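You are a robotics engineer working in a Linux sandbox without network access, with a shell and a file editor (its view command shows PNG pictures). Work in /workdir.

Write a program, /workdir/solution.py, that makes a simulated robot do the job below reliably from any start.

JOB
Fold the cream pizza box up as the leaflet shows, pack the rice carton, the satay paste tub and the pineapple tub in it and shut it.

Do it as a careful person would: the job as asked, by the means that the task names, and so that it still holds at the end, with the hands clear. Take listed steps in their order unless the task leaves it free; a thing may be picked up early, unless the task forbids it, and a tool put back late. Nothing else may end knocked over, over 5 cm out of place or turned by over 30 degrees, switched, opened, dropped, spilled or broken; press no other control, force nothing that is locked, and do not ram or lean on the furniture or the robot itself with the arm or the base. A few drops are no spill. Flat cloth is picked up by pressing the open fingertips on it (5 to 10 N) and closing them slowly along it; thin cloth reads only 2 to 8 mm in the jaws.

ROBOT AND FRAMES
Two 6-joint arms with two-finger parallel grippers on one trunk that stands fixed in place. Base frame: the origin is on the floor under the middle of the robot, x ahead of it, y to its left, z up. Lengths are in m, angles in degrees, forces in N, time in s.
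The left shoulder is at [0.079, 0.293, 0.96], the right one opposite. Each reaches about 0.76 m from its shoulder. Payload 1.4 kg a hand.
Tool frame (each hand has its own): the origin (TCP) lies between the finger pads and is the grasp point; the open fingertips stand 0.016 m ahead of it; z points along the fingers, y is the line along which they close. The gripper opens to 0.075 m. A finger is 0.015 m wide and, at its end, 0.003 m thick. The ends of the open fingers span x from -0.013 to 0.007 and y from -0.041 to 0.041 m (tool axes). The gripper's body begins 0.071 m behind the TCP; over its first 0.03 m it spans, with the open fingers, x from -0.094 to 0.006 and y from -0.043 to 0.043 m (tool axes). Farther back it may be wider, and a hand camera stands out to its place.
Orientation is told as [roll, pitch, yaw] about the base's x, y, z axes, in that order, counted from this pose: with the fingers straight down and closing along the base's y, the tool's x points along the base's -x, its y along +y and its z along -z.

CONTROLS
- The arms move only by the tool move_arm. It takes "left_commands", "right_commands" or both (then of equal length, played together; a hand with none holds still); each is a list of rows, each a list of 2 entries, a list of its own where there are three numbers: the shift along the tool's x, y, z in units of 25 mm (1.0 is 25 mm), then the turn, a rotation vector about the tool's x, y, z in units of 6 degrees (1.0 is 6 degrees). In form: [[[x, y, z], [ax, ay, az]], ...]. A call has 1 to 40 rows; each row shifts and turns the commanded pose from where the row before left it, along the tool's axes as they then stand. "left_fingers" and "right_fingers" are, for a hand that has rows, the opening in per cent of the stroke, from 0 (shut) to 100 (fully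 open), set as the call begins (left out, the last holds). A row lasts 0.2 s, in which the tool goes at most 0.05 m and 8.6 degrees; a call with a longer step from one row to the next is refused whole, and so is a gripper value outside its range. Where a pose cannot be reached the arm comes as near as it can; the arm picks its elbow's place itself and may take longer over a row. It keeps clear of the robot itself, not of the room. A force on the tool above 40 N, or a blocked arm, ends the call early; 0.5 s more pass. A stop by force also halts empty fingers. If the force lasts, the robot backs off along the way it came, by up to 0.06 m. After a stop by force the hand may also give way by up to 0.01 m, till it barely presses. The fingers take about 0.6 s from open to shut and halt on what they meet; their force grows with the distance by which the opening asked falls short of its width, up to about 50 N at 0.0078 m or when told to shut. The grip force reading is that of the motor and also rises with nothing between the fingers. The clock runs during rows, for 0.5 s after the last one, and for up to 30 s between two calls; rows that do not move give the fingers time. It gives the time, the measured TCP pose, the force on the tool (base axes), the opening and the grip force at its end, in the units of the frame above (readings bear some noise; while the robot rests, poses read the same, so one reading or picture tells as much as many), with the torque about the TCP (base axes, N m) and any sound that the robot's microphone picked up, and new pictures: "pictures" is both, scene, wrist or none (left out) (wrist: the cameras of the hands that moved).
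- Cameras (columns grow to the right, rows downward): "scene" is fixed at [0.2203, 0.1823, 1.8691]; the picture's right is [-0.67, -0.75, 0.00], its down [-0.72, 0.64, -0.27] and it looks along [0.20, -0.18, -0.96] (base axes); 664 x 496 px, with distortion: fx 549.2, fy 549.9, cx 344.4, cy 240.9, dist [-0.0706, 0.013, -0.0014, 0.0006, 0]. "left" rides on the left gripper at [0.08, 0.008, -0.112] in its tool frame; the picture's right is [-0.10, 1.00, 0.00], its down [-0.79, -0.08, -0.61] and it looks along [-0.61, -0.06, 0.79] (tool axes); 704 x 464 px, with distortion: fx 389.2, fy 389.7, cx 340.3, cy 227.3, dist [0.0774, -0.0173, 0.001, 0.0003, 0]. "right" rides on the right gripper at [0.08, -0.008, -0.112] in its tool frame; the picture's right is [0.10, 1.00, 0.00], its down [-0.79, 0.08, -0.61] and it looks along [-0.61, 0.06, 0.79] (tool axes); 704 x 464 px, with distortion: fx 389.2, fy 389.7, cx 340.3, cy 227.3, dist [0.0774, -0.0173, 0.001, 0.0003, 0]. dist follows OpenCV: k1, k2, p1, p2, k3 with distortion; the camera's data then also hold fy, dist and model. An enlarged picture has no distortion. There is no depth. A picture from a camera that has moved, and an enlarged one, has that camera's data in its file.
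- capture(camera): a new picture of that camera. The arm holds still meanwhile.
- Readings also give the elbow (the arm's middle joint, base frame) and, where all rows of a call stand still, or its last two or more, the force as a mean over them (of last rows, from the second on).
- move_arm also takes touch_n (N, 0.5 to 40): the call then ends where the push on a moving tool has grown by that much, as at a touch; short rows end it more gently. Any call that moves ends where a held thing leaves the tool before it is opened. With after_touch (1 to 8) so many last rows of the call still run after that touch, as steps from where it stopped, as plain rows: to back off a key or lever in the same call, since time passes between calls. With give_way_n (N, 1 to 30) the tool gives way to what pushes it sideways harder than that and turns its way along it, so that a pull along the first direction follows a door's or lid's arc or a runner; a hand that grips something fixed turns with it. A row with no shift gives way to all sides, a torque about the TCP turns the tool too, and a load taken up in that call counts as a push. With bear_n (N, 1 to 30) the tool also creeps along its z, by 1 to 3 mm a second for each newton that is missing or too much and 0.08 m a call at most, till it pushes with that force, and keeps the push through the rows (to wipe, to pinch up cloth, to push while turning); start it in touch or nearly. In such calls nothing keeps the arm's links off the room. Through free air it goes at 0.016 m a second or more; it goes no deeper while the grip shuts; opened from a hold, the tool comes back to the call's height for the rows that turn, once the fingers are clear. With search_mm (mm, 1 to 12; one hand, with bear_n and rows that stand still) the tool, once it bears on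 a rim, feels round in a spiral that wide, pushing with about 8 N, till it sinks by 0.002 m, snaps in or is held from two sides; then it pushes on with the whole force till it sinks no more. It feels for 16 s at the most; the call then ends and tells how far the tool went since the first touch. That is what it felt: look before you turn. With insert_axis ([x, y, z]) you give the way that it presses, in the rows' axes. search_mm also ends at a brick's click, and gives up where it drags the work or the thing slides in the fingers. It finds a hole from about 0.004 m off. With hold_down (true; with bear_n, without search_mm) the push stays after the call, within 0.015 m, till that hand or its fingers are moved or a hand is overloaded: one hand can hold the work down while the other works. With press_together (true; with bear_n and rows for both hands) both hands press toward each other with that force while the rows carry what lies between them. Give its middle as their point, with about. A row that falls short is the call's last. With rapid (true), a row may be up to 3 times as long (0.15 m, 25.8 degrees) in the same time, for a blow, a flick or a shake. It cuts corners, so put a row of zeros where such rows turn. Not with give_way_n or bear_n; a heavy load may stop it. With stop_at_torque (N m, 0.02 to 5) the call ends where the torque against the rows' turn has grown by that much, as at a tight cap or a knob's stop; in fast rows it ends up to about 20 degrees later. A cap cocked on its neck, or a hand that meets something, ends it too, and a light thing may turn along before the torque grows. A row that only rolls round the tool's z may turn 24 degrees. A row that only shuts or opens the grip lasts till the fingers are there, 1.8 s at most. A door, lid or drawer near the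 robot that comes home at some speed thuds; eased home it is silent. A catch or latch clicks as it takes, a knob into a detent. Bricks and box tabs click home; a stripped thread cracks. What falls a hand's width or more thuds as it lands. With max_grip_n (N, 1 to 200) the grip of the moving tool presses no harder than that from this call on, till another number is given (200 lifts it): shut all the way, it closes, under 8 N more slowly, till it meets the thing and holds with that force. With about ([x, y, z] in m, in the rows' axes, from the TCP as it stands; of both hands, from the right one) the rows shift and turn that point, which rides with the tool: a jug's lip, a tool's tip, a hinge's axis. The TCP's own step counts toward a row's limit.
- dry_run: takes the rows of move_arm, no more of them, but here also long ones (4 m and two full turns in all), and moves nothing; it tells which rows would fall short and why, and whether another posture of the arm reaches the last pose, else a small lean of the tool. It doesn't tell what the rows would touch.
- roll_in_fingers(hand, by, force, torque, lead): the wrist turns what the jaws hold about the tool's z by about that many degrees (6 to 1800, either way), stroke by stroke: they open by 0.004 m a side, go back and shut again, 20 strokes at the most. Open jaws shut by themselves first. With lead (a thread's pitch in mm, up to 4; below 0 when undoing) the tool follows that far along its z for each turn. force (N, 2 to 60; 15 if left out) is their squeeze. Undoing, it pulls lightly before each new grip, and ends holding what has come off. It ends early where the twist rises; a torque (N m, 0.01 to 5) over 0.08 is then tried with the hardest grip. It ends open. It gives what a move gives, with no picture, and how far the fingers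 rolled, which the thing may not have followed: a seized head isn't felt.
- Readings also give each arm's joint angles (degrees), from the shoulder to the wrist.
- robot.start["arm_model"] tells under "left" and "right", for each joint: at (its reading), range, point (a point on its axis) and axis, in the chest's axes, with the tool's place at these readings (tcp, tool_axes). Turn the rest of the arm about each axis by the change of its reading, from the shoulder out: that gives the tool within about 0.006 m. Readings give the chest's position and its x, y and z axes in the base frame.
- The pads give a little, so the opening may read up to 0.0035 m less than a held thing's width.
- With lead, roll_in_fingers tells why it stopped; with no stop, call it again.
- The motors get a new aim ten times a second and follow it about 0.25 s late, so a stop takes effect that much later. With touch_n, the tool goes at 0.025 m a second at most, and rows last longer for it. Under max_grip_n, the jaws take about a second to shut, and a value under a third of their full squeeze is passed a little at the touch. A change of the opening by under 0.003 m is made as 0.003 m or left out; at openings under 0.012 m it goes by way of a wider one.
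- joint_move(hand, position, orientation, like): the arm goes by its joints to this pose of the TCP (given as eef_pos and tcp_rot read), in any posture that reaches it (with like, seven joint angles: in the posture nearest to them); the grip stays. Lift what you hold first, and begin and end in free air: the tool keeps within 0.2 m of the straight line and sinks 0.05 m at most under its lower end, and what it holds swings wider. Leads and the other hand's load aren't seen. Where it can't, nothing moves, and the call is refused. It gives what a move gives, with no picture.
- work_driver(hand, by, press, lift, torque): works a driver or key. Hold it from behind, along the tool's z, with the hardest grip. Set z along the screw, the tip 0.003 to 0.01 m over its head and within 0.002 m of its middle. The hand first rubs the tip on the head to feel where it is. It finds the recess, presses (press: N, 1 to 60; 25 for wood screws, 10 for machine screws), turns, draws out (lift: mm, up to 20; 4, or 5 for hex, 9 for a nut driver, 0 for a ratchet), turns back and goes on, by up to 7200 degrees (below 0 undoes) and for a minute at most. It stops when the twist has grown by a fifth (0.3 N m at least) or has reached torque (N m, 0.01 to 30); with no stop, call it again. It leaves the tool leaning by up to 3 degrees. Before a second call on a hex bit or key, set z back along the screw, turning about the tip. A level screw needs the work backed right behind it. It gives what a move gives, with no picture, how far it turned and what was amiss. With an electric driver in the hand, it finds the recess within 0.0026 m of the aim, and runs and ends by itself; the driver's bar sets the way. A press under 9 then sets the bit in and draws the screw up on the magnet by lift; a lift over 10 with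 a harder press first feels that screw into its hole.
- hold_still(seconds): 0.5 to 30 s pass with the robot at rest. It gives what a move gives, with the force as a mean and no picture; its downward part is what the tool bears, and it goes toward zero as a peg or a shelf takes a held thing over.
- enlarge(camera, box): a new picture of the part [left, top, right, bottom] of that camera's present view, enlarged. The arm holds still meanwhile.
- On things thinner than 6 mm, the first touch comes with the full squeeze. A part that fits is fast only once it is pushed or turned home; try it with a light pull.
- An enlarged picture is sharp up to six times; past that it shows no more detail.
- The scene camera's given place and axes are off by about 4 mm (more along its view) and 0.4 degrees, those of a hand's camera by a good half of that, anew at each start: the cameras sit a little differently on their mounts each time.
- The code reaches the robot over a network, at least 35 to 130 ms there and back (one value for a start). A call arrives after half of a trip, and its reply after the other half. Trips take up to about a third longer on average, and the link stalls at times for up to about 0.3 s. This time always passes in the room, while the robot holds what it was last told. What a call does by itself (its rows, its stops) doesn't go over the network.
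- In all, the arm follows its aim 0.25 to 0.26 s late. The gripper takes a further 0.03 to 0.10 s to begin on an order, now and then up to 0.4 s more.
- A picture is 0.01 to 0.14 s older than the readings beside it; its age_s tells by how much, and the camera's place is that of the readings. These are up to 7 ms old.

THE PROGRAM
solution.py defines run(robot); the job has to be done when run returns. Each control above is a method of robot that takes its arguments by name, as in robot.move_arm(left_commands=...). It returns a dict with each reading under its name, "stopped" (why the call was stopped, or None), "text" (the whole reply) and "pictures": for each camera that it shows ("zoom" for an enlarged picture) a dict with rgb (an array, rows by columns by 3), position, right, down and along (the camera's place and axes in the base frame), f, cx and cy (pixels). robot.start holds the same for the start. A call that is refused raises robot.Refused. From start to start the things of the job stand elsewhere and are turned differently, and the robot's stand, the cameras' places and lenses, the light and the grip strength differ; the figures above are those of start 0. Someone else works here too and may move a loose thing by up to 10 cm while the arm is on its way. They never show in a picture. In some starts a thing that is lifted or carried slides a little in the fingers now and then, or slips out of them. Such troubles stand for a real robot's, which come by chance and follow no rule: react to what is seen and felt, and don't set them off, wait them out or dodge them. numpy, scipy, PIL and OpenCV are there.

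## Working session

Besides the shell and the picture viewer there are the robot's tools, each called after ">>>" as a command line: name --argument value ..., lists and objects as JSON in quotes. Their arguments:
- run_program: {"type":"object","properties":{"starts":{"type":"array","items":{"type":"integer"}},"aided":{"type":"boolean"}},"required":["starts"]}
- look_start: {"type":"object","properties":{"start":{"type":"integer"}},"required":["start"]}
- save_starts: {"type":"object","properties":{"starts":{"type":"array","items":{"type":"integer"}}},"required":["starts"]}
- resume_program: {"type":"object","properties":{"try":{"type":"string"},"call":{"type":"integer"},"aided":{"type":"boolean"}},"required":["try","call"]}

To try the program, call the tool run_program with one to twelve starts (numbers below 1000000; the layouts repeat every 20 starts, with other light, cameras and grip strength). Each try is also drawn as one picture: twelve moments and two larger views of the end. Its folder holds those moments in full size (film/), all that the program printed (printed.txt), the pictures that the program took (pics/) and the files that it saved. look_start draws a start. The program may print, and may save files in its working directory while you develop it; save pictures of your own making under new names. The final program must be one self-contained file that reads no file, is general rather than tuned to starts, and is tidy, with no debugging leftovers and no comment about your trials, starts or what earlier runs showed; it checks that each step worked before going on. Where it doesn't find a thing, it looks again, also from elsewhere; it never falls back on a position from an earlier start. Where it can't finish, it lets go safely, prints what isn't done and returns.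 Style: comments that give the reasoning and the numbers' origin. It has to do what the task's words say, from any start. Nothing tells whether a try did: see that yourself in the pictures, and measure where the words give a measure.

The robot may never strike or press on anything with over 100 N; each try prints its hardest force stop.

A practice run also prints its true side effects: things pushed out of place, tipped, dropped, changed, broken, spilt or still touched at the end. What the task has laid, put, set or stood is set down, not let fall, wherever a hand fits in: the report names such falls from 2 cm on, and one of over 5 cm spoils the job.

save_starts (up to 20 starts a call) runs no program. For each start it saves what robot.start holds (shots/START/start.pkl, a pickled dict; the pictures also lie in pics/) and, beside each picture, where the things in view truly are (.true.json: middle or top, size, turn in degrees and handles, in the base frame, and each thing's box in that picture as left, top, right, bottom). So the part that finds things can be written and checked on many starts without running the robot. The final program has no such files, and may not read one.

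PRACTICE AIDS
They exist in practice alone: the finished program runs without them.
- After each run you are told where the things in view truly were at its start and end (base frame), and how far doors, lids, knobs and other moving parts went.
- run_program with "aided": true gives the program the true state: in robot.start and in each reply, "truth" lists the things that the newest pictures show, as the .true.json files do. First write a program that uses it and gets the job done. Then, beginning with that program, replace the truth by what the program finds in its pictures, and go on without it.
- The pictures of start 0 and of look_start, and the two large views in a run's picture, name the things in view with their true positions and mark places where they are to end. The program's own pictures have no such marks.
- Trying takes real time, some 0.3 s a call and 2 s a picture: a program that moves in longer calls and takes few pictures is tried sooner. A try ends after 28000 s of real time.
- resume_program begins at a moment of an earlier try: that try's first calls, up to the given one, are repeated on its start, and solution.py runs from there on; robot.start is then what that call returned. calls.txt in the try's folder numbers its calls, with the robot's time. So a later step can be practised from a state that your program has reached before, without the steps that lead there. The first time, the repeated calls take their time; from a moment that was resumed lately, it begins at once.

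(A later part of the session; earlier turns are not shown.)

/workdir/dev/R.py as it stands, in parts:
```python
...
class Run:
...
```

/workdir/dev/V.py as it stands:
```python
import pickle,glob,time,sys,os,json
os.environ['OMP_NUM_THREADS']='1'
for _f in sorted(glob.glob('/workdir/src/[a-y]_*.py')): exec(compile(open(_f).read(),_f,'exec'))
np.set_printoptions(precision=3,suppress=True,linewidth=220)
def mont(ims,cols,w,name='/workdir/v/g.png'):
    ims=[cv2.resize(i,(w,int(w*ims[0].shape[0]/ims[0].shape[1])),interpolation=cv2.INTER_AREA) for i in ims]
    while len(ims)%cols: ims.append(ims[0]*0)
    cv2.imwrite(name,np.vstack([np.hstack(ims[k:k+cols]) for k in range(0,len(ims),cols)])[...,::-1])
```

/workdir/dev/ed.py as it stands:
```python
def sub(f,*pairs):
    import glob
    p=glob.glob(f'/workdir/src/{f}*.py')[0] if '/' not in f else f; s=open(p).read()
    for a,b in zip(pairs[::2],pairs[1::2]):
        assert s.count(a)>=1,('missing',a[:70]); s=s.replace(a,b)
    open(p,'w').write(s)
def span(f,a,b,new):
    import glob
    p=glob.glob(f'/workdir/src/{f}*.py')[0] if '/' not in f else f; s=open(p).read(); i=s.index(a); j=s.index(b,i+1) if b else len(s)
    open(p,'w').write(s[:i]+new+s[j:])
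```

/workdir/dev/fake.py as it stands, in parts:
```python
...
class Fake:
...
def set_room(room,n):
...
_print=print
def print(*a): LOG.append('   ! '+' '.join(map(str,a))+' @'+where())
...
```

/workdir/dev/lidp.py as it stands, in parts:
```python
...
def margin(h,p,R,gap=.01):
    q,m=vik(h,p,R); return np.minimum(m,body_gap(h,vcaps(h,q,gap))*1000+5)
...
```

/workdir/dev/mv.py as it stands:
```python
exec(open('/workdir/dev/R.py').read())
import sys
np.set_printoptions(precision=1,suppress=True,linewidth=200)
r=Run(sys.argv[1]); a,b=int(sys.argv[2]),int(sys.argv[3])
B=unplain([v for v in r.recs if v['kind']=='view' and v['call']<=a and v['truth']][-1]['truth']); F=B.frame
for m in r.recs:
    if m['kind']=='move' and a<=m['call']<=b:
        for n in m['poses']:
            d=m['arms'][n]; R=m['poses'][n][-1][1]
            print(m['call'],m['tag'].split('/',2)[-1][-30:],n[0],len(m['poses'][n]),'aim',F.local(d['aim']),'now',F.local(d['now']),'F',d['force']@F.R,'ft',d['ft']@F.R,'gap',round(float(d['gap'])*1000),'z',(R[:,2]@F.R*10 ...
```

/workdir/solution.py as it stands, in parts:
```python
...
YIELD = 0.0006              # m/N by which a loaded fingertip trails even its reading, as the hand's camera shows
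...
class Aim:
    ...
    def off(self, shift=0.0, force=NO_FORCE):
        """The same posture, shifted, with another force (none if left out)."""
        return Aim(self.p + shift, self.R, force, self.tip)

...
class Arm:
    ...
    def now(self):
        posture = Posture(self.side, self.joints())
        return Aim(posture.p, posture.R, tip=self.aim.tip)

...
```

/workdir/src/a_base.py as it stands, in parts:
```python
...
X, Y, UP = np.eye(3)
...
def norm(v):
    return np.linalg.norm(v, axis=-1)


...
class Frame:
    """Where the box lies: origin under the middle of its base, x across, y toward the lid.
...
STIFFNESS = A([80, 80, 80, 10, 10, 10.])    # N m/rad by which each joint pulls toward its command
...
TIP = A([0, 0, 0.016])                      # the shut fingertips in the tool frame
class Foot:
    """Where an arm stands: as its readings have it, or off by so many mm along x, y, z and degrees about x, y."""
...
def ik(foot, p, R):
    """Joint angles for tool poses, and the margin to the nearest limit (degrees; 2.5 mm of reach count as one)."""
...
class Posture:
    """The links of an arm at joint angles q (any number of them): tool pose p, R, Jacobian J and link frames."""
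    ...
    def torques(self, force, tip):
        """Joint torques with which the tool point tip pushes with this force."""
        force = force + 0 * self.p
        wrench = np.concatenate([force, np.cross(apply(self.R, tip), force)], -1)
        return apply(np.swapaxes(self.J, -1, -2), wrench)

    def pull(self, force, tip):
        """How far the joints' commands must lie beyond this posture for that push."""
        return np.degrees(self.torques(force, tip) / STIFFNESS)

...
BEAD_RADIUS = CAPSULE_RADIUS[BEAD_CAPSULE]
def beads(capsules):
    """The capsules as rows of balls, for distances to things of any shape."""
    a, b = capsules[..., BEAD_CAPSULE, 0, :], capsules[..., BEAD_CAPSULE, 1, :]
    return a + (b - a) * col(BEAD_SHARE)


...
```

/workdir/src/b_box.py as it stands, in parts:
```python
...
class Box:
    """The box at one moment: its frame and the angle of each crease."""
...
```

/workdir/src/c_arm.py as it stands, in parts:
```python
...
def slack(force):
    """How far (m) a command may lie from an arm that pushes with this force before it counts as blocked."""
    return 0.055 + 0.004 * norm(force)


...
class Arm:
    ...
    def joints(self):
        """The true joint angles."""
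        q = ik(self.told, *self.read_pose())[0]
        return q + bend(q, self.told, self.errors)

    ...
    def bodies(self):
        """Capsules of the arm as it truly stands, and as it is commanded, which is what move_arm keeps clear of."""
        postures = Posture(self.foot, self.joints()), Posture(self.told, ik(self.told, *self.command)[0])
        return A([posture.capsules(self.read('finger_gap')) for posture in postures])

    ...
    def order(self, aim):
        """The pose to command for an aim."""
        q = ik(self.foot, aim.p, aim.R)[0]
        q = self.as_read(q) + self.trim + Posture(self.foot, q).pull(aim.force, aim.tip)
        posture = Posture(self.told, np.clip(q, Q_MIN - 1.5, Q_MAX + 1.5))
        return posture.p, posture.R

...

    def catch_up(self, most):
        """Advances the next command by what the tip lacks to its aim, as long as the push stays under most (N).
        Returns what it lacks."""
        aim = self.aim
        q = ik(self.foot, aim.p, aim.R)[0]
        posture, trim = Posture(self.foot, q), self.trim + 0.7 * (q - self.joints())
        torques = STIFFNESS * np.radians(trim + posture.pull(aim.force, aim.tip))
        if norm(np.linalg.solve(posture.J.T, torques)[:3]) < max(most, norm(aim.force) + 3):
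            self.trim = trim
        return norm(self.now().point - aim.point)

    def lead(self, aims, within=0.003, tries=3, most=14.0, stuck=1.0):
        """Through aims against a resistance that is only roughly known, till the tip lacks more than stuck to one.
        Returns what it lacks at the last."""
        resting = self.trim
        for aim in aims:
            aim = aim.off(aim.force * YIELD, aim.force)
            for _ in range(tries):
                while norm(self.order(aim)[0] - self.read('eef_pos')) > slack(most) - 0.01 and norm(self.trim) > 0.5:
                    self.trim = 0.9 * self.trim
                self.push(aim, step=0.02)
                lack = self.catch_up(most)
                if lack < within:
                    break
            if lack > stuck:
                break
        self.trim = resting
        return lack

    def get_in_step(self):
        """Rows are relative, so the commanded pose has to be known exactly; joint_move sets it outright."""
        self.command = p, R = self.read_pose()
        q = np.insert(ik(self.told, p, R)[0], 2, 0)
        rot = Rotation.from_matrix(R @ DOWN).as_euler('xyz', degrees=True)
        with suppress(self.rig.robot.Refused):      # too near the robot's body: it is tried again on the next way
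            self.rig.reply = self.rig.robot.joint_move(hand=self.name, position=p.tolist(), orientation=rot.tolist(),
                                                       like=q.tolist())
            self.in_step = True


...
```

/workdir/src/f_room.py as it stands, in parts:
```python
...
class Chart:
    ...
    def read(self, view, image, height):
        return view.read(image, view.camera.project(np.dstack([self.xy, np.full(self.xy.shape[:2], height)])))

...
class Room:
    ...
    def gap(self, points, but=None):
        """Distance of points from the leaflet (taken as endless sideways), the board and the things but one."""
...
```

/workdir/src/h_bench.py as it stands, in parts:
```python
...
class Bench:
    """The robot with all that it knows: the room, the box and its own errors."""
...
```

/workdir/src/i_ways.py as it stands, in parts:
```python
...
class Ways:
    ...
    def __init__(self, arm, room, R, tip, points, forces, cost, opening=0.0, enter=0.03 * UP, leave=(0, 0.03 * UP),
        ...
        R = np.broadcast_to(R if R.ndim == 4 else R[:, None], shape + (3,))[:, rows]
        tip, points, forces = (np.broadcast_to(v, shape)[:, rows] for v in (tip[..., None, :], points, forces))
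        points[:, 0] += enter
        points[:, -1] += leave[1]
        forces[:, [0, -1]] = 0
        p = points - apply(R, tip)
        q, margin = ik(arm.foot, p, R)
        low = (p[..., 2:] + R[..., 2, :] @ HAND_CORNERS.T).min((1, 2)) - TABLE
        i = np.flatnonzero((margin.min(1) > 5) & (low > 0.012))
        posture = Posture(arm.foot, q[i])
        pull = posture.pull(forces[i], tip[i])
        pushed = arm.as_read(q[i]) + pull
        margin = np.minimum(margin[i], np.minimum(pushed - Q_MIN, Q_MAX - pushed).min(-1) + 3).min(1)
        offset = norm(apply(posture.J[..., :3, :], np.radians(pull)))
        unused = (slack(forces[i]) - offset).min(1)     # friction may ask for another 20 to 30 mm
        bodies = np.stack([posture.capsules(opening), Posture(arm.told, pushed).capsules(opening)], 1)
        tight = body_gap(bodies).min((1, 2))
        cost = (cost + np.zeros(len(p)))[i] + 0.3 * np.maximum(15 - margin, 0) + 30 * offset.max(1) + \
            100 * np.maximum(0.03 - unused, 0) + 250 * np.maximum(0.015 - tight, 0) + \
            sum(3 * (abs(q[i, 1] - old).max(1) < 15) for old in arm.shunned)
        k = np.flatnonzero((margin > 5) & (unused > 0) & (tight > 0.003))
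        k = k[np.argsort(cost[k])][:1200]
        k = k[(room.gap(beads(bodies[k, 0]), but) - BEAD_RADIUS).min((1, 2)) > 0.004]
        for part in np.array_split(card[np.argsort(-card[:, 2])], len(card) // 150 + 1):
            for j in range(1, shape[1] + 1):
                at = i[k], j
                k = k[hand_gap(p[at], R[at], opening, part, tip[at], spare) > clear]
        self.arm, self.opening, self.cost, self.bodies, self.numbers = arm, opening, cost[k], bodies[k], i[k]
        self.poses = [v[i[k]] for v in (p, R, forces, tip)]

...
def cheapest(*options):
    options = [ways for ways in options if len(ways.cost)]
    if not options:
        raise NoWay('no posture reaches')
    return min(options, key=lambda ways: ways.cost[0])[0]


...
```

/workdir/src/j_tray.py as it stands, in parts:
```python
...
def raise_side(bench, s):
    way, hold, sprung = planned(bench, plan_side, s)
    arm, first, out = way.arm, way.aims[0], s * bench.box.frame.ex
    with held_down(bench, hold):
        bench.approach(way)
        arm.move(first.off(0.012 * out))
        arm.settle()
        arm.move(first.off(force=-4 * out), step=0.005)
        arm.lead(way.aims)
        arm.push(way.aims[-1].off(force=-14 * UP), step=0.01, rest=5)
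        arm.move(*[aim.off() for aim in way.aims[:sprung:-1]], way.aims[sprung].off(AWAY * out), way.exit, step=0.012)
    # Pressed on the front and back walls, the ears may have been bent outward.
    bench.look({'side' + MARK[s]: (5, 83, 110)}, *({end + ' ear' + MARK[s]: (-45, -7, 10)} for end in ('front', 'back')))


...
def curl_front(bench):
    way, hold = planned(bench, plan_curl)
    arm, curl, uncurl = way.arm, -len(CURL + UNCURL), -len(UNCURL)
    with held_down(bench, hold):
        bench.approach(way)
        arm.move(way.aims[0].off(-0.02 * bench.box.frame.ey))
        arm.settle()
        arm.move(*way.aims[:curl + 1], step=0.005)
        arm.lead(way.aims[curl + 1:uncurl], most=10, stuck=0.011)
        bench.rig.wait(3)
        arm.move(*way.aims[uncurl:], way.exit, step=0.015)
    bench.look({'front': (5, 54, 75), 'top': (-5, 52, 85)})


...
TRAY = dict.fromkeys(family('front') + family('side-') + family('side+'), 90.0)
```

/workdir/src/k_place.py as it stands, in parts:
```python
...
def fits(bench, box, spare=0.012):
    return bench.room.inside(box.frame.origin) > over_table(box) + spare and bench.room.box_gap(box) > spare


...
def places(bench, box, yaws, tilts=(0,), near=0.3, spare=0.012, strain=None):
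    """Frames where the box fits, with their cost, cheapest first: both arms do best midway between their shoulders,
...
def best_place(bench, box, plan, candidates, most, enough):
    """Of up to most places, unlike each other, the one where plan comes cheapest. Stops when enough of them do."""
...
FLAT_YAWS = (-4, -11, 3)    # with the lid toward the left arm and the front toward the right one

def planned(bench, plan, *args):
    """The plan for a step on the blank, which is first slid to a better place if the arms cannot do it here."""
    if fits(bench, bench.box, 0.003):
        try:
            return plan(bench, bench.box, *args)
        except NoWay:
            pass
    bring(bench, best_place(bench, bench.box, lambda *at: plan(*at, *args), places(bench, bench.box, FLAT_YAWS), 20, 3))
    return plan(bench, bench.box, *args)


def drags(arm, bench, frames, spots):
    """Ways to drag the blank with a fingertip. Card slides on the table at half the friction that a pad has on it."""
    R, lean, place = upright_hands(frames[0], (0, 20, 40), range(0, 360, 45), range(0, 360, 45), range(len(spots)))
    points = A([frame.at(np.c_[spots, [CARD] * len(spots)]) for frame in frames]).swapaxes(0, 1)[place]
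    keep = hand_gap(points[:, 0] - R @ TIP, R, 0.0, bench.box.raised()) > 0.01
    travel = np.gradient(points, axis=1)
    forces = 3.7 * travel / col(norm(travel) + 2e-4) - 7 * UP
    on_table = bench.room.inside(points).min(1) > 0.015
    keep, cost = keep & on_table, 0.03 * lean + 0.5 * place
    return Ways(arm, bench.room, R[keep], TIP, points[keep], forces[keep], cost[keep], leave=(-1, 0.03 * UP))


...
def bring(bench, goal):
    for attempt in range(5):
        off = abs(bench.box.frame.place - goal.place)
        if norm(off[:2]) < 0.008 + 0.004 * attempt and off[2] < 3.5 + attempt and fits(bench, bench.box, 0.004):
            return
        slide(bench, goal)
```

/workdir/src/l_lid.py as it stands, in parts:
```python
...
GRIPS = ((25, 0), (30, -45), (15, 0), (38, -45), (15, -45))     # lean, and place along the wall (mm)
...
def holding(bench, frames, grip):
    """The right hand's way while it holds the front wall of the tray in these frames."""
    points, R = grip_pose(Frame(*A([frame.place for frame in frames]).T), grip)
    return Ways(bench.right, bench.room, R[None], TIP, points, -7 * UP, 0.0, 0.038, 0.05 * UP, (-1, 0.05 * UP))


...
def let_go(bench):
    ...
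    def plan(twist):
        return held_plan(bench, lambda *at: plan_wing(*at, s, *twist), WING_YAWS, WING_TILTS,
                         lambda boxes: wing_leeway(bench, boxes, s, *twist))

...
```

```bash
cd /workdir; python3 dev/mv.py 094_start4 204 264 | grep -v '/go'  | tail -22 | cut -c1-200; echo;  python3 dev/mv.py 094_start4 264 328 | grep -v '/go'  | tail -14 | cut -c1-200; cat /tmp/fk_b.txt | cut -c1-300
```

```text
236 lead/push/play r 1 aim [ 69.9 -43.7  36.7] now [ 63.7 -46.2  30.2] F [-7.3 -0.  -1.7] ft [1.5 0.9 0.9] gap 45 z [-1.7  6.4 -7.5] x [-1.5 -7.7 -6.2]
237 lead/push/play r 1 aim [ 62.5 -43.8  34.3] now [ 62.6 -47.5  31.5] F [-6.8 -0.  -3.2] ft [4.5 2.4 1.9] gap 45 z [-1.6  6.3 -7.6] x [-1.5 -7.8 -6.1]
238 lead/push/play r 1 aim [ 62.5 -43.8  34.3] now [ 61.4 -47.6  31.2] F [-6.8 -0.  -3.2] ft [ 4.7  2.7 -1. ] gap 45 z [-1.5  6.3 -7.6] x [-1.5 -7.8 -6.1]
239 lead/push/play r 1 aim [ 62.5 -43.8  34.3] now [ 61.7 -46.9  31.4] F [-6.8 -0.  -3.2] ft [5.5 1.1 0.1] gap 45 z [-1.5  6.4 -7.6] x [-1.4 -7.7 -6.2]
240 lead/push/play r 1 aim [ 55.7 -43.8  30.4] now [ 56.  -47.   27.1] F [-6.  -0.  -4.5] ft [4.8 1.4 2.5] gap 45 z [-1.4  6.3 -7.6] x [-1.3 -7.8 -6.2]
241 lead/push/play r 1 aim [ 55.7 -43.8  30.4] now [ 55.3 -46.9  26.8] F [-6.  -0.  -4.5] ft [ 3.  -0.1  1.3] gap 45 z [-1.4  6.4 -7.6] x [-1.3 -7.7 -6.3]
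242 lead/push/play r 1 aim [ 55.7 -43.8  30.4] now [ 55.9 -47.   28.2] F [-6.  -0.  -4.5] ft [ 3.7  0.9 -0.2] gap 45 z [-1.4  6.4 -7.5] x [-1.2 -7.6 -6.3]
243 lead/push/play r 1 aim [ 50.5 -43.8  24.5] now [ 54.9 -47.   26.7] F [-4.9 -0.  -5.7] ft [ 2.8 -0.4  3.8] gap 45 z [-1.3  6.4 -7.6] x [-1.2 -7.7 -6.3]
244 lead/push/play r 1 aim [ 50.5 -43.8  24.5] now [ 53.5 -46.6  26.5] F [-4.9 -0.  -5.7] ft [ 2.4 -1.3  3.1] gap 45 z [-1.4  6.4 -7.5] x [-1.2 -7.7 -6.3]
245 lead/push/play r 1 aim [ 50.5 -43.8  24.5] now [ 53.3 -46.5  26.5] F [-4.9 -0.  -5.7] ft [ 4.  -0.1  4.1] gap 45 z [-1.5  6.4 -7.5] x [-1.2 -7.7 -6.3]
246 lead/push/play r 1 aim [ 46.8 -43.8  17.6] now [ 54.8 -44.7  24.3] F [-3.6 -0.  -6.6] ft [4.  0.5 5.6] gap 44 z [-1.3  6.4 -7.6] x [-1.1 -7.7 -6.3]
247 lead/push/play r 1 aim [ 46.8 -43.8  17.6] now [ 54.3 -44.3  22.9] F [-3.6 -0.  -6.6] ft [ 3.8 -2.1  5.7] gap 44 z [-1.5  6.4 -7.5] x [-1.1 -7.7 -6.3]
248 lead/push/play r 1 aim [ 46.8 -43.8  17.6] now [ 53.6 -44.3  22.4] F [-3.6 -0.  -6.6] ft [ 2.2 -3.3  6.5] gap 45 z [-1.6  6.4 -7.5] x [-1.2 -7.7 -6.3]
249 lead/push/play r 1 aim [ 44.7 -43.9  10.1] now [ 56.8 -41.   18.2] F [-2.2 -0.  -7.2] ft [-0.  -5.2  8.6] gap 44 z [-1.4  6.3 -7.6] x [-1.1 -7.7 -6.2]
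250 lead/push/play r 1 aim [ 44.7 -43.9  10.1] now [ 56.4 -40.6  18.3] F [-2.2 -0.  -7.2] ft [ 3.9 -3.3  9.6] gap 45 z [-1.7  6.2 -7.6] x [-1.3 -7.8 -6.1]
251 lead/push/play r 1 aim [ 44.7 -43.9  10.1] now [ 55.7 -40.8  17.4] F [-2.2 -0.  -7.2] ft [ 2.7 -3.1  9.9] gap 45 z [-1.9  6.1 -7.7] x [-1.4 -7.9 -6. ]
252 lead/push/play r 1 aim [ 44.2 -43.9   2. ] now [ 58.9 -38.7  14.2] F [-0.5 -0.  -7.5] ft [ 2.4 -1.5 10.1] gap 45 z [-1.7  6.1 -7.7] x [-1.4 -7.9 -5.9]
253 lead/push/play r 1 aim [ 44.2 -43.9   2. ] now [ 57.6 -38.4  13.4] F [-0.5 -0.  -7.5] ft [ 3.8 -2.9 12.1] gap 45 z [-2.   5.9 -7.8] x [-1.5 -8.1 -5.7]
254 lead/push/play r 1 aim [ 44.2 -43.9   2. ] now [ 56.9 -38.6  12.7] F [-0.5 -0.  -7.5] ft [ 4.  -3.8 13.2] gap 45 z [-2.3  5.8 -7.8] x [-1.7 -8.2 -5.5]
255 play r 9 aim [ 44.5 -43.9   6.5] now [ 60.1 -41.3  10.2] F [  0.   0. -14.] ft [ 2.   1.3 12.8] gap 44 z [-1.7  5.1 -8.4] x [-1.8 -8.6 -4.8]
256 play r 21 aim [100.  -43.6  77.6] now [ 98.3 -44.8  68.4] F [0. 0. 0.] ft [-1.7  0.1 -1. ] gap 44 z [-0.5  6.9 -7.2] x [-0.5 -7.2 -6.9]
257 held_down/play l 8 aim [13.3 41.  33. ] now [13.8 42.5 29.7] F [0. 0. 0.] ft [ 0.9 -0.7  0.3] gap 0 z [ 2.3 -0.1 -9.7] x [-4.9 -8.7 -1.1]

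308 lead/push/play r 1 aim [-52.6 -64.5  26. ] now [-53.1 -62.7  30.1] F [ 5.2  0.1 -5.4] ft [-3.1  1.2  4.2] gap 45 z [ 2.1  0.4 -9.8] x [ -0.1 -10.   -0.5]
309 lead/push/play r 1 aim [-52.6 -64.5  26. ] now [-53.  -62.8  30.2] F [ 5.2  0.1 -5.4] ft [-3.  -0.2  3.5] gap 45 z [ 2.1  0.4 -9.8] x [ -0.1 -10.   -0.5]
310 lead/push/play r 1 aim [-48.6 -64.5  19.2] now [-52.6 -62.7  28.4] F [ 3.9  0.  -6.4] ft [-2.7  1.4  7.1] gap 44 z [ 1.7  0.3 -9.8] x [ -0.1 -10.   -0.3]
311 lead/push/play r 1 aim [-48.6 -64.5  19.2] now [-51.3 -63.1  26.5] F [ 3.9  0.  -6.4] ft [-5.7 -2.2  9. ] gap 45 z [ 1.8  0.3 -9.8] x [ -0.1 -10.   -0.3]
312 lead/push/play r 1 aim [-48.6 -64.5  19.2] now [-50.2 -62.7  24.9] F [ 3.9  0.  -6.4] ft [-4.4  0.5 10.1] gap 45 z [ 1.9  0.3 -9.8] x [ -0.2 -10.   -0.3]
313 lead/push/play r 1 aim [-46.2 -64.5  11.8] now [-49.4 -62.9  22.2] F [ 2.5  0.  -7.1] ft [-6.7 -2.  14.8] gap 44 z [ 1.5  0.1 -9.9] x [ -0.2 -10.   -0.1]
314 lead/push/play r 1 aim [-46.2 -64.5  11.8] now [-49.2 -62.7  22.1] F [ 2.5  0.  -7.1] ft [-3.5  0.2 12.8] gap 44 z [ 1.5  0.1 -9.9] x [ -0.2 -10.   -0.1]
315 lead/push/play r 1 aim [-46.2 -64.5  11.8] now [-49.2 -62.8  22. ] F [ 2.5  0.  -7.1] ft [-3.3  0.1 12.7] gap 44 z [ 1.5  0.1 -9.9] x [ -0.2 -10.   -0.1]
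316 lead/push/play r 1 aim [-45.4 -64.5   2. ] now [-49.9 -62.1  20.2] F [ 0.5  0.  -7.5] ft [-1.5  2.1 16.7] gap 44 z [ 1.1 -0.  -9.9] x [ -0.2 -10.   -0. ]
317 lead/push/play r 1 aim [-45.4 -64.5   2. ] now [-48.6 -62.1  18.5] F [ 0.5  0.  -7.5] ft [-1.3  0.1 15.3] gap 44 z [ 1.1 -0.  -9.9] x [ -0.2 -10.   -0. ]
318 lead/push/play r 1 aim [-45.4 -64.5   2. ] now [-46.8 -62.   14.8] F [ 0.5  0.  -7.5] ft [-1.8  0.5 12.9] gap 44 z [ 1.1 -0.  -9.9] x [ -0.2 -10.   -0. ]
319 play r 7 aim [-45.7 -64.5   6.5] now [-47.6 -61.5  13.6] F [  0.   0. -14.] ft [-0.4  0.7 16.8] gap 44 z [  0.7  -0.1 -10. ] x [ -0.1 -10.    0.1]
320 play r 17 aim [-102.5  -65.1   77.4] now [-102.8  -67.7   69.3] F [0. 0. 0.] ft [-0.7 -0.8 -1.2] gap 44 z [ 1.4  0.3 -9.9] x [ -0.1 -10.   -0.3]
321 held_down/play l 11 aim [-15.8  15.9  33. ] now [-17.4  15.4  29.8] F [0. 0. 0.] ft [ 1.7 -0.3 -2. ] gap 0 z [ 0.  -7.2 -6.9] x [-10.   -0.1   0.1]
== 6 FAIL fold_lid GiveUp raising the lid sim 751 cpu 38 calls 389 pics 68
get_bearings t=44 cpu=1;slide [330, 243, 28, 0];slide [350, 243, -4, 0];lay_out t=126 cpu=3;slide [330, 243, -11, 0];slide [370, 243, 3, 0];fold_tray t=687 cpu=32;! raising the lid: there is no place for the tray where the arms can do it @fold_lid;! raising the lid: there is no place for the tray wh
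```

```bash
cd /workdir; python3 - <<'E'
exec(open('/workdir/dev/R.py').read())
np.set_printoptions(precision=1,suppress=True,linewidth=200)
for n,a,b in (('094_start0',560,563),('094_start7',731,734),('094_start4',523,526)):
    r=Run(n)
    for m in r.recs:
        if m['kind']=='move' and a<=m['call']<=b:
            d=m['arms']['right']; q=d['q']; P=Posture(Foot(-1),q); qc=ik(Foot(-1),*m['poses']['right'][-1])
            print(m['call'],'q',q,'trim',d['trim'],'cmd-q',qc[0]-q,'marg',qc[1].round(1),'w',np.linalg.solve(P.J.T,STIFFNESS*np.radians(d['trim']+P.pull(d['force'],TIP))))
E
cat /tmp/fk_b.txt | cut -c1-400
```

```text
560 q [ 48.4  38.5  86.2  29.2 100.2  43.8] trim [-0.3 -0.1  0.4 -0.1  0.2  0.2] cmd-q [ 1.5 -0.7 -1.  -3.1  1.7 -3. ] marg 38.8 w [-2.  -0.2  0.1  0.8 -0.6  0. ]
561 q [ 53.   48.9  66.4  44.8 107.6  46. ] trim [-0.3 -0.1  0.4 -0.1  0.2  0.2] cmd-q [ 1.5  0.  -1.5 -2.5  1.3 -2.6] marg 20.2 w [-2.4 -1.3 -1.1  1.  -0.7  0.2]
562 q [ 53.   48.9  66.4  44.9 107.5  45.9] trim [-0.3 -0.1  0.4 -0.1  0.2  0.2] cmd-q [ 1.5  0.1 -1.5 -2.6  1.4 -2.6] marg 20.2 w [-2.4 -1.3 -1.2  1.  -0.7  0.2]
563 q [ 53.   48.9  66.4  44.9 107.5  45.9] trim [-0.3 -0.1  0.4 -0.1  0.2  0.2] cmd-q [ 1.5  0.1 -1.5 -2.6  1.4 -2.6] marg 20.2 w [-2.4 -1.3 -1.2  1.  -0.7  0.2]
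731 q [51.6 37.5 89.2 24.1 98.6 50.7] trim [-0.3  0.7 -0.  -0.5 -0.7  0. ] cmd-q [ 1.2 -0.6 -0.5 -6.3 -0.9  4.4] marg 42.6 w [ 2.7  5.  -0.6 -0.2  0.5  0.2]
732 q [ 55.7  48.9  66.6  43.1 105.2  52.4] trim [-0.3  0.7 -0.  -0.5 -0.7  0. ] cmd-q [ 1.4 -0.7  1.1 -8.2 -1.2  4.7] marg 22.4 w [ 3.   6.1 -1.1 -0.5  0.7  0. ]
733 q [ 55.6  49.   66.5  43.2 105.2  52.4] trim [-0.3  0.7 -0.  -0.5 -0.7  0. ] cmd-q [ 1.4 -0.8  1.2 -8.2 -1.2  4.6] marg 22.4 w [ 3.   6.1 -1.1 -0.5  0.7 -0. ]
734 q [ 55.6  49.   66.5  43.2 105.2  52.4] trim [-0.3  0.7 -0.  -0.5 -0.7  0. ] cmd-q [ 1.4 -0.8  1.2 -8.2 -1.2  4.6] marg 22.4 w [ 3.   6.1 -1.1 -0.5  0.7 -0. ]
523 q [37.3 39.8 84.3 45.7 76.7 36.9] trim [ 0.1  0.4 -0.4 -0.2  0.   0.3] cmd-q [ 0.9 -1.   0.1 -2.9 -1.6  2.6] marg 38.0 w [ 4.1  6.6  1.1 -0.7  0.9  0.4]
524 q [42.4 49.  66.6 59.4 83.9 41.3] trim [ 0.1  0.4 -0.4 -0.2  0.   0.3] cmd-q [ 1.2 -1.1  1.  -4.4 -1.5  2.9] marg 22.3 w [ 4.8  8.   0.6 -1.1  1.1  0.3]
525 q [42.5 49.  67.  59.1 84.7 41.7] trim [ 0.1  0.3  0.3 -0.   1.2  0.4] cmd-q [ 1.1 -1.1  1.2 -4.  -1.2  2.5] marg 22.9 w [-1.3  2.6 -1.3  0.1 -0.4 -0.1]
526 q [42.6 48.9 67.2 59.2 85.2 41.7] trim [0.1 0.3 0.6 0.3 1.7 0.1] cmd-q [ 1.  -1.1  1.4 -3.7 -1.1  2.2] marg 23.2 w [-4.1 -0.2 -2.   0.6 -1.  -0.3]
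== 6 FAIL fold_lid GiveUp raising the lid sim 751 cpu 38 calls 389 pics 68
get_bearings t=44 cpu=1;slide [330, 243, 28, 0];slide [350, 243, -4, 0];lay_out t=126 cpu=3;slide [330, 243, -11, 0];slide [370, 243, 3, 0];fold_tray t=687 cpu=32;! raising the lid: there is no place for the tray where the arms can do it @fold_lid;! raising the lid: there is no place for the tray where the arms can do it @fold_lid;! raising the lid: there is no place for the tray where the arms ca
== 7 ok sim 982 cpu 51 calls 517 pics 99
get_bearings t=52 cpu=1;slide [420, 218, -4, 0];lay_out t=122 cpu=2;fold_tray t=628 cpu=20;carry [370, 105, 18, 0];carry [440, 143, 65, 0];wing+ -> 88 cost 1.7 grip (30, -45);carry [440, 105, 45, 10];wing- -> 88 cost 1.3 grip (30, -45);carry [390, 155, 9, 0];carry [370, 105, 18, 0];fold_lid t=864 cpu=22;fill t=926 cpu=4;close t=982 cpu=2
```

```bash
cd /workdir; cat src/l_lid.py
```

```text
# ------------------------------------------------------------------------------------------------ folding the lid
# The right hand holds the finished tray by its double front wall, and turns it to where the left can work.

GRIPS = ((25, 0), (30, -45), (15, 0), (38, -45), (15, -45))     # lean, and place along the wall (mm)
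LID_YAWS = (0, 9, -9, 18)


def grip_pose(frame, grip):
    lean, x = grip
    return frame.at(x, -83, 20), axes(frame.ex * sind(lean) - frame.ez * cosd(lean), -frame.ex)


def holding(bench, frames, grip):
    """The right hand's way while it holds the front wall of the tray in these frames."""
    points, R = grip_pose(Frame(*A([frame.place for frame in frames]).T), grip)
    return Ways(bench.right, bench.room, R[None], TIP, points, -7 * UP, 0.0, 0.038, 0.05 * UP, (-1, 0.05 * UP))


def beside_grip(bench, box, grip, ways):
    return pair([(ways, holding(bench, [box.frame], grip))])[0]


def carry_frames(bench, box, goal, grip):
    """The frames on a clear way to the goal: straight, or by a corner at which only the turn is left or done."""
    here, there = box.frame.place, goal.place
    for corner in (here, [*there[:2], *here[2:]], [*here[:2], *there[2:]], [there[0], *here[1:]],
                   [there[0], here[1], *there[2:]]):
        corner = Frame(*corner)
        frames = between(box.frame, corner, 0.015)[:-1] + between(corner, goal, 0.015)
        if sweeps_clear(bench, box, corner) and sweeps_clear(bench, box.put(corner), goal) and \
                len(holding(bench, frames, grip).cost):
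            return frames
    raise NoWay('the tray cannot be taken there')


def leeway(arm, points, R):
    """How far the arm is from its joints' limits (degrees) and, less 5, from the robot's body (mm)."""
    q, margin = ik(arm.foot, points - R @ TIP, R)
    free = margin > 0
    capsules = Posture(arm.told, arm.as_read(q[free])).capsules(0.02)
    margin[free] = np.minimum(margin[free], 1000 * body_gap(capsules) + 5)
    return margin


def station(bench, box, grip, plan, yaws, tilts, left_leeway):
    """The best place for a step to which the tray can be taken with this grip; it may be where it is."""
    def reached(_, there):
        found = plan(bench, there, grip)
        carry_frames(bench, box, there.frame, grip)
        return found

    def strain(frames):
        margin = leeway(bench.right, *grip_pose(frames, grip))
        if left_leeway:
            margin = np.minimum(margin, left_leeway(box.put(frames)))
        return np.where(margin > 6, 0.6 * np.maximum(22 - margin, 0), np.inf)

    cheapest(holding(bench, [box.frame], grip))
    here = [(box.frame, 0)] if box.frame.place[3] in tilts and fits(bench, box, 0.003) else []
    return best_place(bench, box, reached, chain(here, places(bench, box, yaws, tilts, 0.1, strain=strain)), 25, 4)


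def held_plan(bench, plan, yaws=LID_YAWS, tilts=(0,), left_leeway=None):
    """The plan for a step on the held tray, which is first gripped anew and taken elsewhere if need be."""
    if bench.grip and norm(bench.box.frame.local(bench.held_at.at(0, -83, 0)) - [0, -83, 0]) > 20:
        let_go(bench)
    for grip in dict.fromkeys([bench.grip or GRIPS[0], *GRIPS]):
        start = bench.held_at if grip == bench.grip else Frame(*bench.box.frame.place[:3])
        with suppress(NoWay):
            goal = station(bench, bench.box.put(start), grip, plan, yaws, tilts, left_leeway)
            break
    else:
        raise NoWay('there is no place for the tray where the arms can do it')
    if grip != bench.grip:
        let_go(bench)
        take_tray(bench, grip)
    if goal is not start:
        carry(bench, goal)
    return plan(bench, bench.box, grip)


def take_tray(bench, grip):
    way = cheapest(holding(bench, [bench.box.frame], grip))
    arm, aim = way.arm, way.aims[0]
    bench.approach(way)
    bench.confirm(arm)
    arm.move(aim.off(0.032 * UP))
    arm.settle()
    arm.move(aim.off(), step=0.01)
    if not 0.006 < arm.grip(0.0, max_grip_n=30) < 0.016:        # the double wall is 10 mm thick
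        raise Setback('the front wall is not between the fingers')
    arm.move(aim, step=0.01)
    arm.busy, bench.grip, bench.held_at = True, grip, bench.box.frame


def carry(bench, goal):
    frames = carry_frames(bench, bench.box.put(bench.held_at), goal, bench.grip)
    way = cheapest(holding(bench, frames, bench.grip))
    swept = cKDTree(np.vstack([bench.box.put(frame).raised() for frame in frames[::2]]))
    if (swept.query(beads(bench.left.bodies()[0]))[0] - BEAD_RADIUS).min() < ROOMY:
        bench.rest(bench.left)
    bench.make_room(way)
    way.arm.move(*[aim.off(0.001 * UP) for aim in way.aims])
    way.arm.settle()
    way.arm.move(way.aims[-1])
    bench.box, bench.held_at = bench.box.put(goal), goal
    bench.look()


def let_go(bench):
    if bench.grip:
        if bench.held_at.place[3]:
            carry(bench, Frame(*bench.held_at.place[:3]))
        way = cheapest(holding(bench, [bench.held_at], bench.grip))
        way.arm.move(way.aims[0].off())
        way.arm.grip(0.03, max_grip_n=200)
        way.arm.move(way.exit, step=0.015)
        way.arm.busy, bench.grip = False, None
        bench.look()


def lid_rise(box):
    """The angle by which the flap's edge stands up about the back wall's crease."""
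    _, y, z = box.frame.local(box.at('flap', (0, 331, 1.5)))
    return np.degrees(np.arctan2(z - 1.5, y - 86.5))


def plan_lid(bench, box, grip):
    """A pad takes the flap's edge from below, and leads the lid past upright."""
    frame, start = box.frame, lid_rise(box)
    angles = np.r_[start, start + 2, steps(start + 5, 106, 7)]
    lifted = box.bent({'back': np.minimum(angles, 90), 'lid': np.maximum(angles - 90, 0), 'flap': 0.0})
    _, along, normal = np.moveaxis(lifted.placed('flap')[0], -1, 0)
    pads = Pads(-frame.ey, 0.035, (16,), (0, 15, 30))
    R, over = turn(frame.ex, -0.28 * (angles - start)) @ pads.R[:, None], col(np.clip((angles - 70) / 20, 0, 1))
    points = lifted.at('flap', (0, 331, 1)) + 0.014 * (R[..., 2] * (1 - over) - along * over)
    forces = normal * col(np.minimum(1.4, 0.12 * (angles - start))) - along * col(np.interp(angles, (30, 75), (3.5, 0)))
    sprung = int(np.searchsorted(angles, 38))
    ways = Ways(bench.left, bench.room, R, pads.tip, points, forces, 0.1 * pads.lean, 0.035,
                0.03 * UP + AWAY * frame.ey, (sprung, 0.04 * UP + AWAY * frame.ey))
    return beside_grip(bench, box, grip, ways), sprung


def raise_lid(bench):
    way, sprung = held_plan(bench, plan_lid)
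    out = bench.box.frame.ey
    catch_edge(bench, way, out, False)
    way.arm.move(*way.aims[1:], step=0.012)
    ease_back(way, sprung, out)
    bench.look({'back': (0, 30, 50), 'lid': (-3, 11, 25)})


def smoothest(margins, swings):
    """For each row of margins, the lid's swing to use: far from the joints' limits, and changing slowly from nil."""
    costs = np.maximum(20 - margins, 0) ** 2 + 1e4 * (margins < 5) + 0.5 * abs(swings)
    total, came_from, columns = costs[0] + 1e6 * (swings != 0), [], np.arange(len(swings))
    for row in costs[1:]:
        options = A([total, np.r_[total[1:], 1e9] + 3, np.r_[1e9, total[:-1]] + 3])
        came_from.append(columns + A([0, 1, -1])[options.argmin(0)])
        total = row + options.min(0)
    path = [total.argmin()]
    for row in came_from[::-1]:
        path.append(row[path[-1]])
    return A(path[::-1])


# The lid is too soft to push a wing against, so the wing is pinched from its upper end and twisted about its crease.
# The left wrist has the range for that only with the tray turned and tipped so that the lid leans toward its shoulder.
# The hand has to lean outward for the inner finger to fit into the closing fold; where that takes too much room, the
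# wing is first brought half way with a straighter hand.
WING_YAWS, WING_TILTS = (45, 35, 55, 25, 65, 15, 75), (0, 10, 20)
FULL_TWIST, HALF_TWIST = (30, 168), (5, 112)        # the hand's lean, and how far the wing is bent
WING_GOOD = 80      # degrees from which a wing slides inside the side wall
WING_CLEAR = 0.04   # m by which the hand comes and goes along its fingers


def swung(box, swing):
    return box.bent({'back': box['back'] + 0.55 * swing, 'lid': box['lid'] + 0.45 * swing})


def twisting(box, s, angle, lean):
    """The fingertips' place and the tool's axes while they hold a wing at this angle."""
    across, along, normal = np.moveaxis(box.placed('lid')[0], -1, 0)
    wing = s * across * col(cosd(angle)) + normal * col(sind(angle))
    return box.at('lid', (s * 77, 264.5, 1.5)) + 0.029 * wing, axes(-along * cosd(lean) - wing * sind(lean), -wing)


def wing_leeway(bench, box, s, lean, end):
    """A quick estimate of the left arm's leeway in a twist, for many places of the box."""
    start, *angles = np.linspace(box['wing' + MARK[s]], end, 4)
    points, R = twisting(box, s, start, lean)
    margins = [leeway(bench.left, points - back * R[..., 2], R) for back in (0, WING_CLEAR)]
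    margins += [np.max([leeway(bench.left, *twisting(swung(box, swing), s, angle, lean)) for swing in (-12, 0, 12)], 0)
                for angle in angles]
    return np.min(margins, 0)


def plan_wing(bench, box, grip, s, lean, end):
    """The lid may be swung during the twist where that spares the wrist."""
    angles, swings = steps(box['wing' + MARK[s]], end, 8), np.arange(-24, 25, 6.)
    points, R = twisting(swung(box, swings), s, col(angles), lean)
    margins = leeway(bench.left, points, R)
    margins[:, [bench.room.box_gap(swung(box, swing)) < 0.008 for swing in swings]] = -20
    path = np.arange(len(angles)), smoothest(margins, swings)
    R, sprung = R[path], int(np.searchsorted(angles, 0.58 * (end - 14)))
    ways = Ways(bench.left, bench.room, R[None], TIP, points[path], NO_FORCE, 0.1 * abs(swings[path[1]]).mean(), 0.034,
                -WING_CLEAR * R[0, :, 2], (sprung, -WING_CLEAR * R[sprung, :, 2]))
    return beside_grip(bench, box, grip, ways), sprung


def fold_wing(bench, s):
    def plan(twist):
        return held_plan(bench, lambda *at: plan_wing(*at, s, *twist), WING_YAWS, WING_TILTS,
                         lambda boxes: wing_leeway(bench, boxes, s, *twist))

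    try:
        way, sprung = plan(FULL_TWIST)
    except NoWay:
        if bench.box['wing' + MARK[s]] > 45:
            raise
        way, sprung = plan(HALF_TWIST)
    pinch_card(bench, way)
    way.arm.move(*way.aims[1:], step=0.012, rest=5)
    way.arm.move(*way.aims[sprung:][::-1])
    way.arm.grip(0.026, rest=2)
    way.arm.move(way.exit, step=0.015)
    bench.look(lid_doubt(bench.box), {'wing' + MARK[s]: (-5, 75, 125)})


def lid_doubt(box, back=0.0):
    return {'back': (box['back'] - 16, box['back'] + back, box['back'] + 8),
            'lid': (box['lid'] - 6, box['lid'], box['lid'] + 6)}


def plan_flap(bench, box, grip):
    """The flap is pinched and turned over, with the lid laid back so that the wrist can follow it."""
    keys = A([[box['back'], box['lid'], box['flap']], [18, 6, max(50, box['flap'])], [14, 6, 132], [22, 10, 70]])
    states = np.vstack([keys[:1]] + [np.linspace(a, b, int(abs(b - a).max() / 8) + 2)[1:] for a, b in zip(keys, keys[1:])])
    driven = box.bent(dict(zip(('back', 'lid', 'flap'), states.T)))
    side, lean, x = grid((-1, 1), (-40, -25, -12, 0, 12, 25, 40), (-30, 0, 30))
    z = heading(lean - 90)
    R = driven.placed('flap')[0] @ axes(z, col(side) * np.cross(UP, z))[:, None]
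    points = driven.at('flap', np.c_[x, 307 + 0 * x, 1.5 + 0 * x][:, None])
    ways = Ways(bench.left, bench.room, R, TIP, points, NO_FORCE, 0.06 * abs(lean) + 0.02 * abs(x), 0.034,
                -0.06 * R[:, 0, :, 2], (-1, -0.06 * R[:, -1, :, 2]))
    return beside_grip(bench, box, grip, ways),


def fold_flap(bench):
    way, = held_plan(bench, plan_flap)
    pinch_card(bench, way)
    for first in range(1, len(way.aims), 3):
        way.arm.move(*way.aims[first:first + 3], step=0.012)
        way.arm.settle(1, 0.003)
    way.arm.grip(0.026, rest=2)
    way.arm.move(way.exit, step=0.015)
    bench.look(lid_doubt(bench.box, 21 - bench.box['back']), {'flap': (-10, 69, 110)})
```

```bash
cd /workdir; python3 - <<'E'
exec(open('/workdir/dev/ed.py').read())
span('c_','    def catch_up(self, most):','    def get_in_step','''    def catch_up(self, most):
        """Advances the next command by what the tip lacks to its aim, but only to a push of most (N). Returns what
        it lacks."""
        aim = self.aim
        q = ik(self.foot, aim.p, aim.R)[0]
        posture = Posture(self.foot, q)
        pull, J = posture.pull(aim.force, aim.tip), posture.torques(np.eye(3), aim.tip)
        beyond = pull + self.trim + 0.7 * (q - self.joints())
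        push = norm(np.linalg.solve(J / STIFFNESS @ J.T, J @ np.radians(beyond)))
        self.trim = beyond / max(1, push / max(most, norm(aim.force) + 3)) - pull
        return norm(self.now().point - aim.point)

    def lead(self, aims, within=0.003, tries=3, most=14.0, stuck=1.0):
        """Through aims against a resistance that is only roughly known, till the tip stays more than stuck behind."""
        resting = self.trim
        for aim in aims:
            aim = aim.off(aim.force * YIELD, aim.force)
            for _ in range(tries):
                while norm(self.order(aim)[0] - self.read('eef_pos')) > slack(most) - 0.01 and norm(self.trim) > 0.5:
                    self.trim = 0.9 * self.trim
                self.push(aim, step=0.02)
                if self.catch_up(most) < within:
                    break
            if (aim.point - self.now().point) @ aim.force > stuck * norm(aim.force):
                break
        self.trim = resting

''')
sub('j_','''        arm.push(way.aims[-1].off(force=-14 * UP), step=0.01, rest=5)''','''        arm.push(way.aims[-1].off(force=-18 * UP - 4 * out), step=0.01, rest=8)''',
'''        arm.lead(way.aims[curl + 1:uncurl], most=10, stuck=0.011)
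''','''        arm.lead(way.aims[curl + 1:uncurl - 3], most=10, stuck=0.011)
        arm.lead(way.aims[uncurl - 3:uncurl], most=17)      # coming down on the ears, it also draws the sides upright
''')
E
cat > /tmp/d2.py <<'E'
import sys; sys.argv=sys.argv[:1]
exec(open('/workdir/dev/fake.py').read())
src=open('/workdir/src/i_ways.py').read()
src=src.replace("        i = np.flatnonzero((margin.min(1) > 5)","        _print(arm.name,'ik',margin.min(1).round(),'low',(low*1000).round())\n        i = np.flatnonzero((margin.min(1) > 5)")
src=src.replace("        k = k[np.argsort(cost[k])][:1200]","        _print('    margin',margin.round(),'unused',(unused*1000).round(),'tight',(tight*1000).round(),'room',((room.gap(beads(bodies[:, 0]), but) - BEAD_RADIUS).min((1, 2))*1000).round() if len(bodies) else 0)\n        k = k[np.argsort(cost[k])][:1200]")
exec(src)
LOG=[]; r=Fake(6); b=Bench(r); b.n=6; set_room(b.room,6)
ang={**TRAY,'back':21}
for pl in ((.37,.243,3),):
    b.box=Box(Frame(*pl),ang)
    for g in GRIPS:
        _print(g); holding(b,[b.box.frame],g)
E
python3 /tmp/d2.py; grep == /tmp/fk_b.txt
```

```text
(25, 0)
right ik [3.] low [75.]
    margin [] unused [] tight [] room 0
(30, -45)
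right ik [16.] low [72.]
    margin [16.] unused [43.] tight [-11.] room [103.]
(15, 0)
right ik [-7.] low [80.]
    margin [] unused [] tight [] room 0
(38, -45)
right ik [23.] low [54.]
    margin [23.] unused [40.] tight [-12.] room [103.]
(15, -45)
right ik [3.] low [80.]
    margin [] unused [] tight [] room 0
== 6 FAIL fold_lid GiveUp raising the lid sim 751 cpu 38 calls 389 pics 68
== 7 ok sim 982 cpu 51 calls 517 pics 99
```

```bash
cd /workdir; python3 - <<'E'
exec(open('/workdir/dev/ed.py').read())
sub('l_','GRIPS = ((25, 0), (30, -45), (15, 0), (38, -45), (15, -45))     # lean, and place along the wall (mm)',
'GRIPS = ((25, 0), (30, -45), (15, 0), (32, -15), (38, -45), (15, -45))      # lean, and place along the wall (mm)',
'''        let_go(bench)
    for grip in dict.fromkeys(''','''        let_go(bench)
    if not bench.grip:
        planned(bench, plan_grip, yaws=bench.box.frame.place[2:3])
    for grip in dict.fromkeys(''',
'''def beside_grip(''','''def plan_grip(bench, box):
    return cheapest(*(holding(bench, [box.frame], grip) for grip in GRIPS)),


def beside_grip(''')
span('k_','def planned(','def drags(','''def planned(bench, plan, *args, yaws=FLAT_YAWS):
    """The plan for a step on the box, which is first slid to a better place if the arms cannot do it here."""
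    if fits(bench, bench.box, 0.003) or plan is plan_grip:
        with suppress(NoWay):
            return plan(bench, bench.box, *args)
    bring(bench, best_place(bench, bench.box, lambda *at: plan(*at, *args), places(bench, bench.box, yaws), 20, 3))
    return plan(bench, bench.box, *args)


''')
E
sleep 120; cat /tmp/fk_b.txt | cut -c1-600; ps aux | grep fake | head -3
```

```text
== 6 FAIL fold_lid GiveUp raising the lid sim 751 cpu 38 calls 389 pics 68
get_bearings t=44 cpu=1;slide [330, 243, 28, 0];slide [350, 243, -4, 0];lay_out t=126 cpu=3;slide [330, 243, -11, 0];slide [370, 243, 3, 0];fold_tray t=687 cpu=32;! raising the lid: there is no place for the tray where the arms can do it @fold_lid;! raising the lid: there is no place for the tray where the arms can do it @fold_lid;! raising the lid: there is no place for the tray where the arms can do it @fold_lid;! raising the lid: there is no place for the tray where the arms can do it @fold_lid
== 7 ok sim 982 cpu 51 calls 517 pics 99
get_bearings t=52 cpu=1;slide [420, 218, -4, 0];lay_out t=122 cpu=2;fold_tray t=628 cpu=20;carry [370, 105, 18, 0];carry [440, 143, 65, 0];wing+ -> 88 cost 1.7 grip (30, -45);carry [440, 105, 45, 10];wing- -> 88 cost 1.3 grip (30, -45);carry [390, 155, 9, 0];carry [370, 105, 18, 0];fold_lid t=864 cpu=22;fill t=926 cpu=4;close t=982 cpu=2
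== 8 ok sim 1038 cpu 56 calls 551 pics 105
get_bearings t=43 cpu=1;slide [400, 225, 30, 0];slide [400, 205, -4, 0];lay_out t=127 cpu=3;fold_tray t=662 cpu=20;carry [390, 105, 9, 0];carry [440, 130, 65, 0];wing+ -> 88 cost 1.6 grip (30, -45);carry [450, 118, 45, 20];wing- -> 88 cost 2.0 grip (30, -45);carry [420, 155, 9, 0];carry [390, 105, 18, 0];fold_lid t=915 cpu=25;fill t=980 cpu=4;close t=1038 cpu=2
== 9 ok sim 997 cpu 52 calls 525 pics 96
get_bearings t=43 cpu=1;slide [370, 155, -4, 0];lay_out t=106 cpu=2;fold_tray t=627 cpu=20;carry [380, 68, 9, 0];carry [390, 80, 55, 10];wing+ -> 88 cost 1.4 grip (25, 0);carry [380, 80, 35, 20];wing- -> 88 cost 3.4 grip (25, 0);carry [380, 68, 9, 0];fold_lid t=862 cpu=22;fetch [380, 68, 9, 0];fill t=939 cpu=4;close t=997 cpu=2
== 10 ok sim 1021 cpu 53 calls 521 pics 96
get_bearings t=44 cpu=1;slide [380, 105, -4, 0];lay_out t=112 cpu=2;fold_tray t=653 cpu=22;carry [380, 55, 9, 0];carry [390, 30, 55, 10];wing+ -> 88 cost 1.1 grip (25, 0);carry [390, 55, 35, 10];wing- -> 88 cost 1.2 grip (25, 0);carry [390, 55, 9, 0];fold_lid t=889 cpu=21;fill t=961 cpu=4;close t=1021 cpu=2
agent    15988  0.0  0.0   4320  2636 ?        S    14:02   0:00 grep fake
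```

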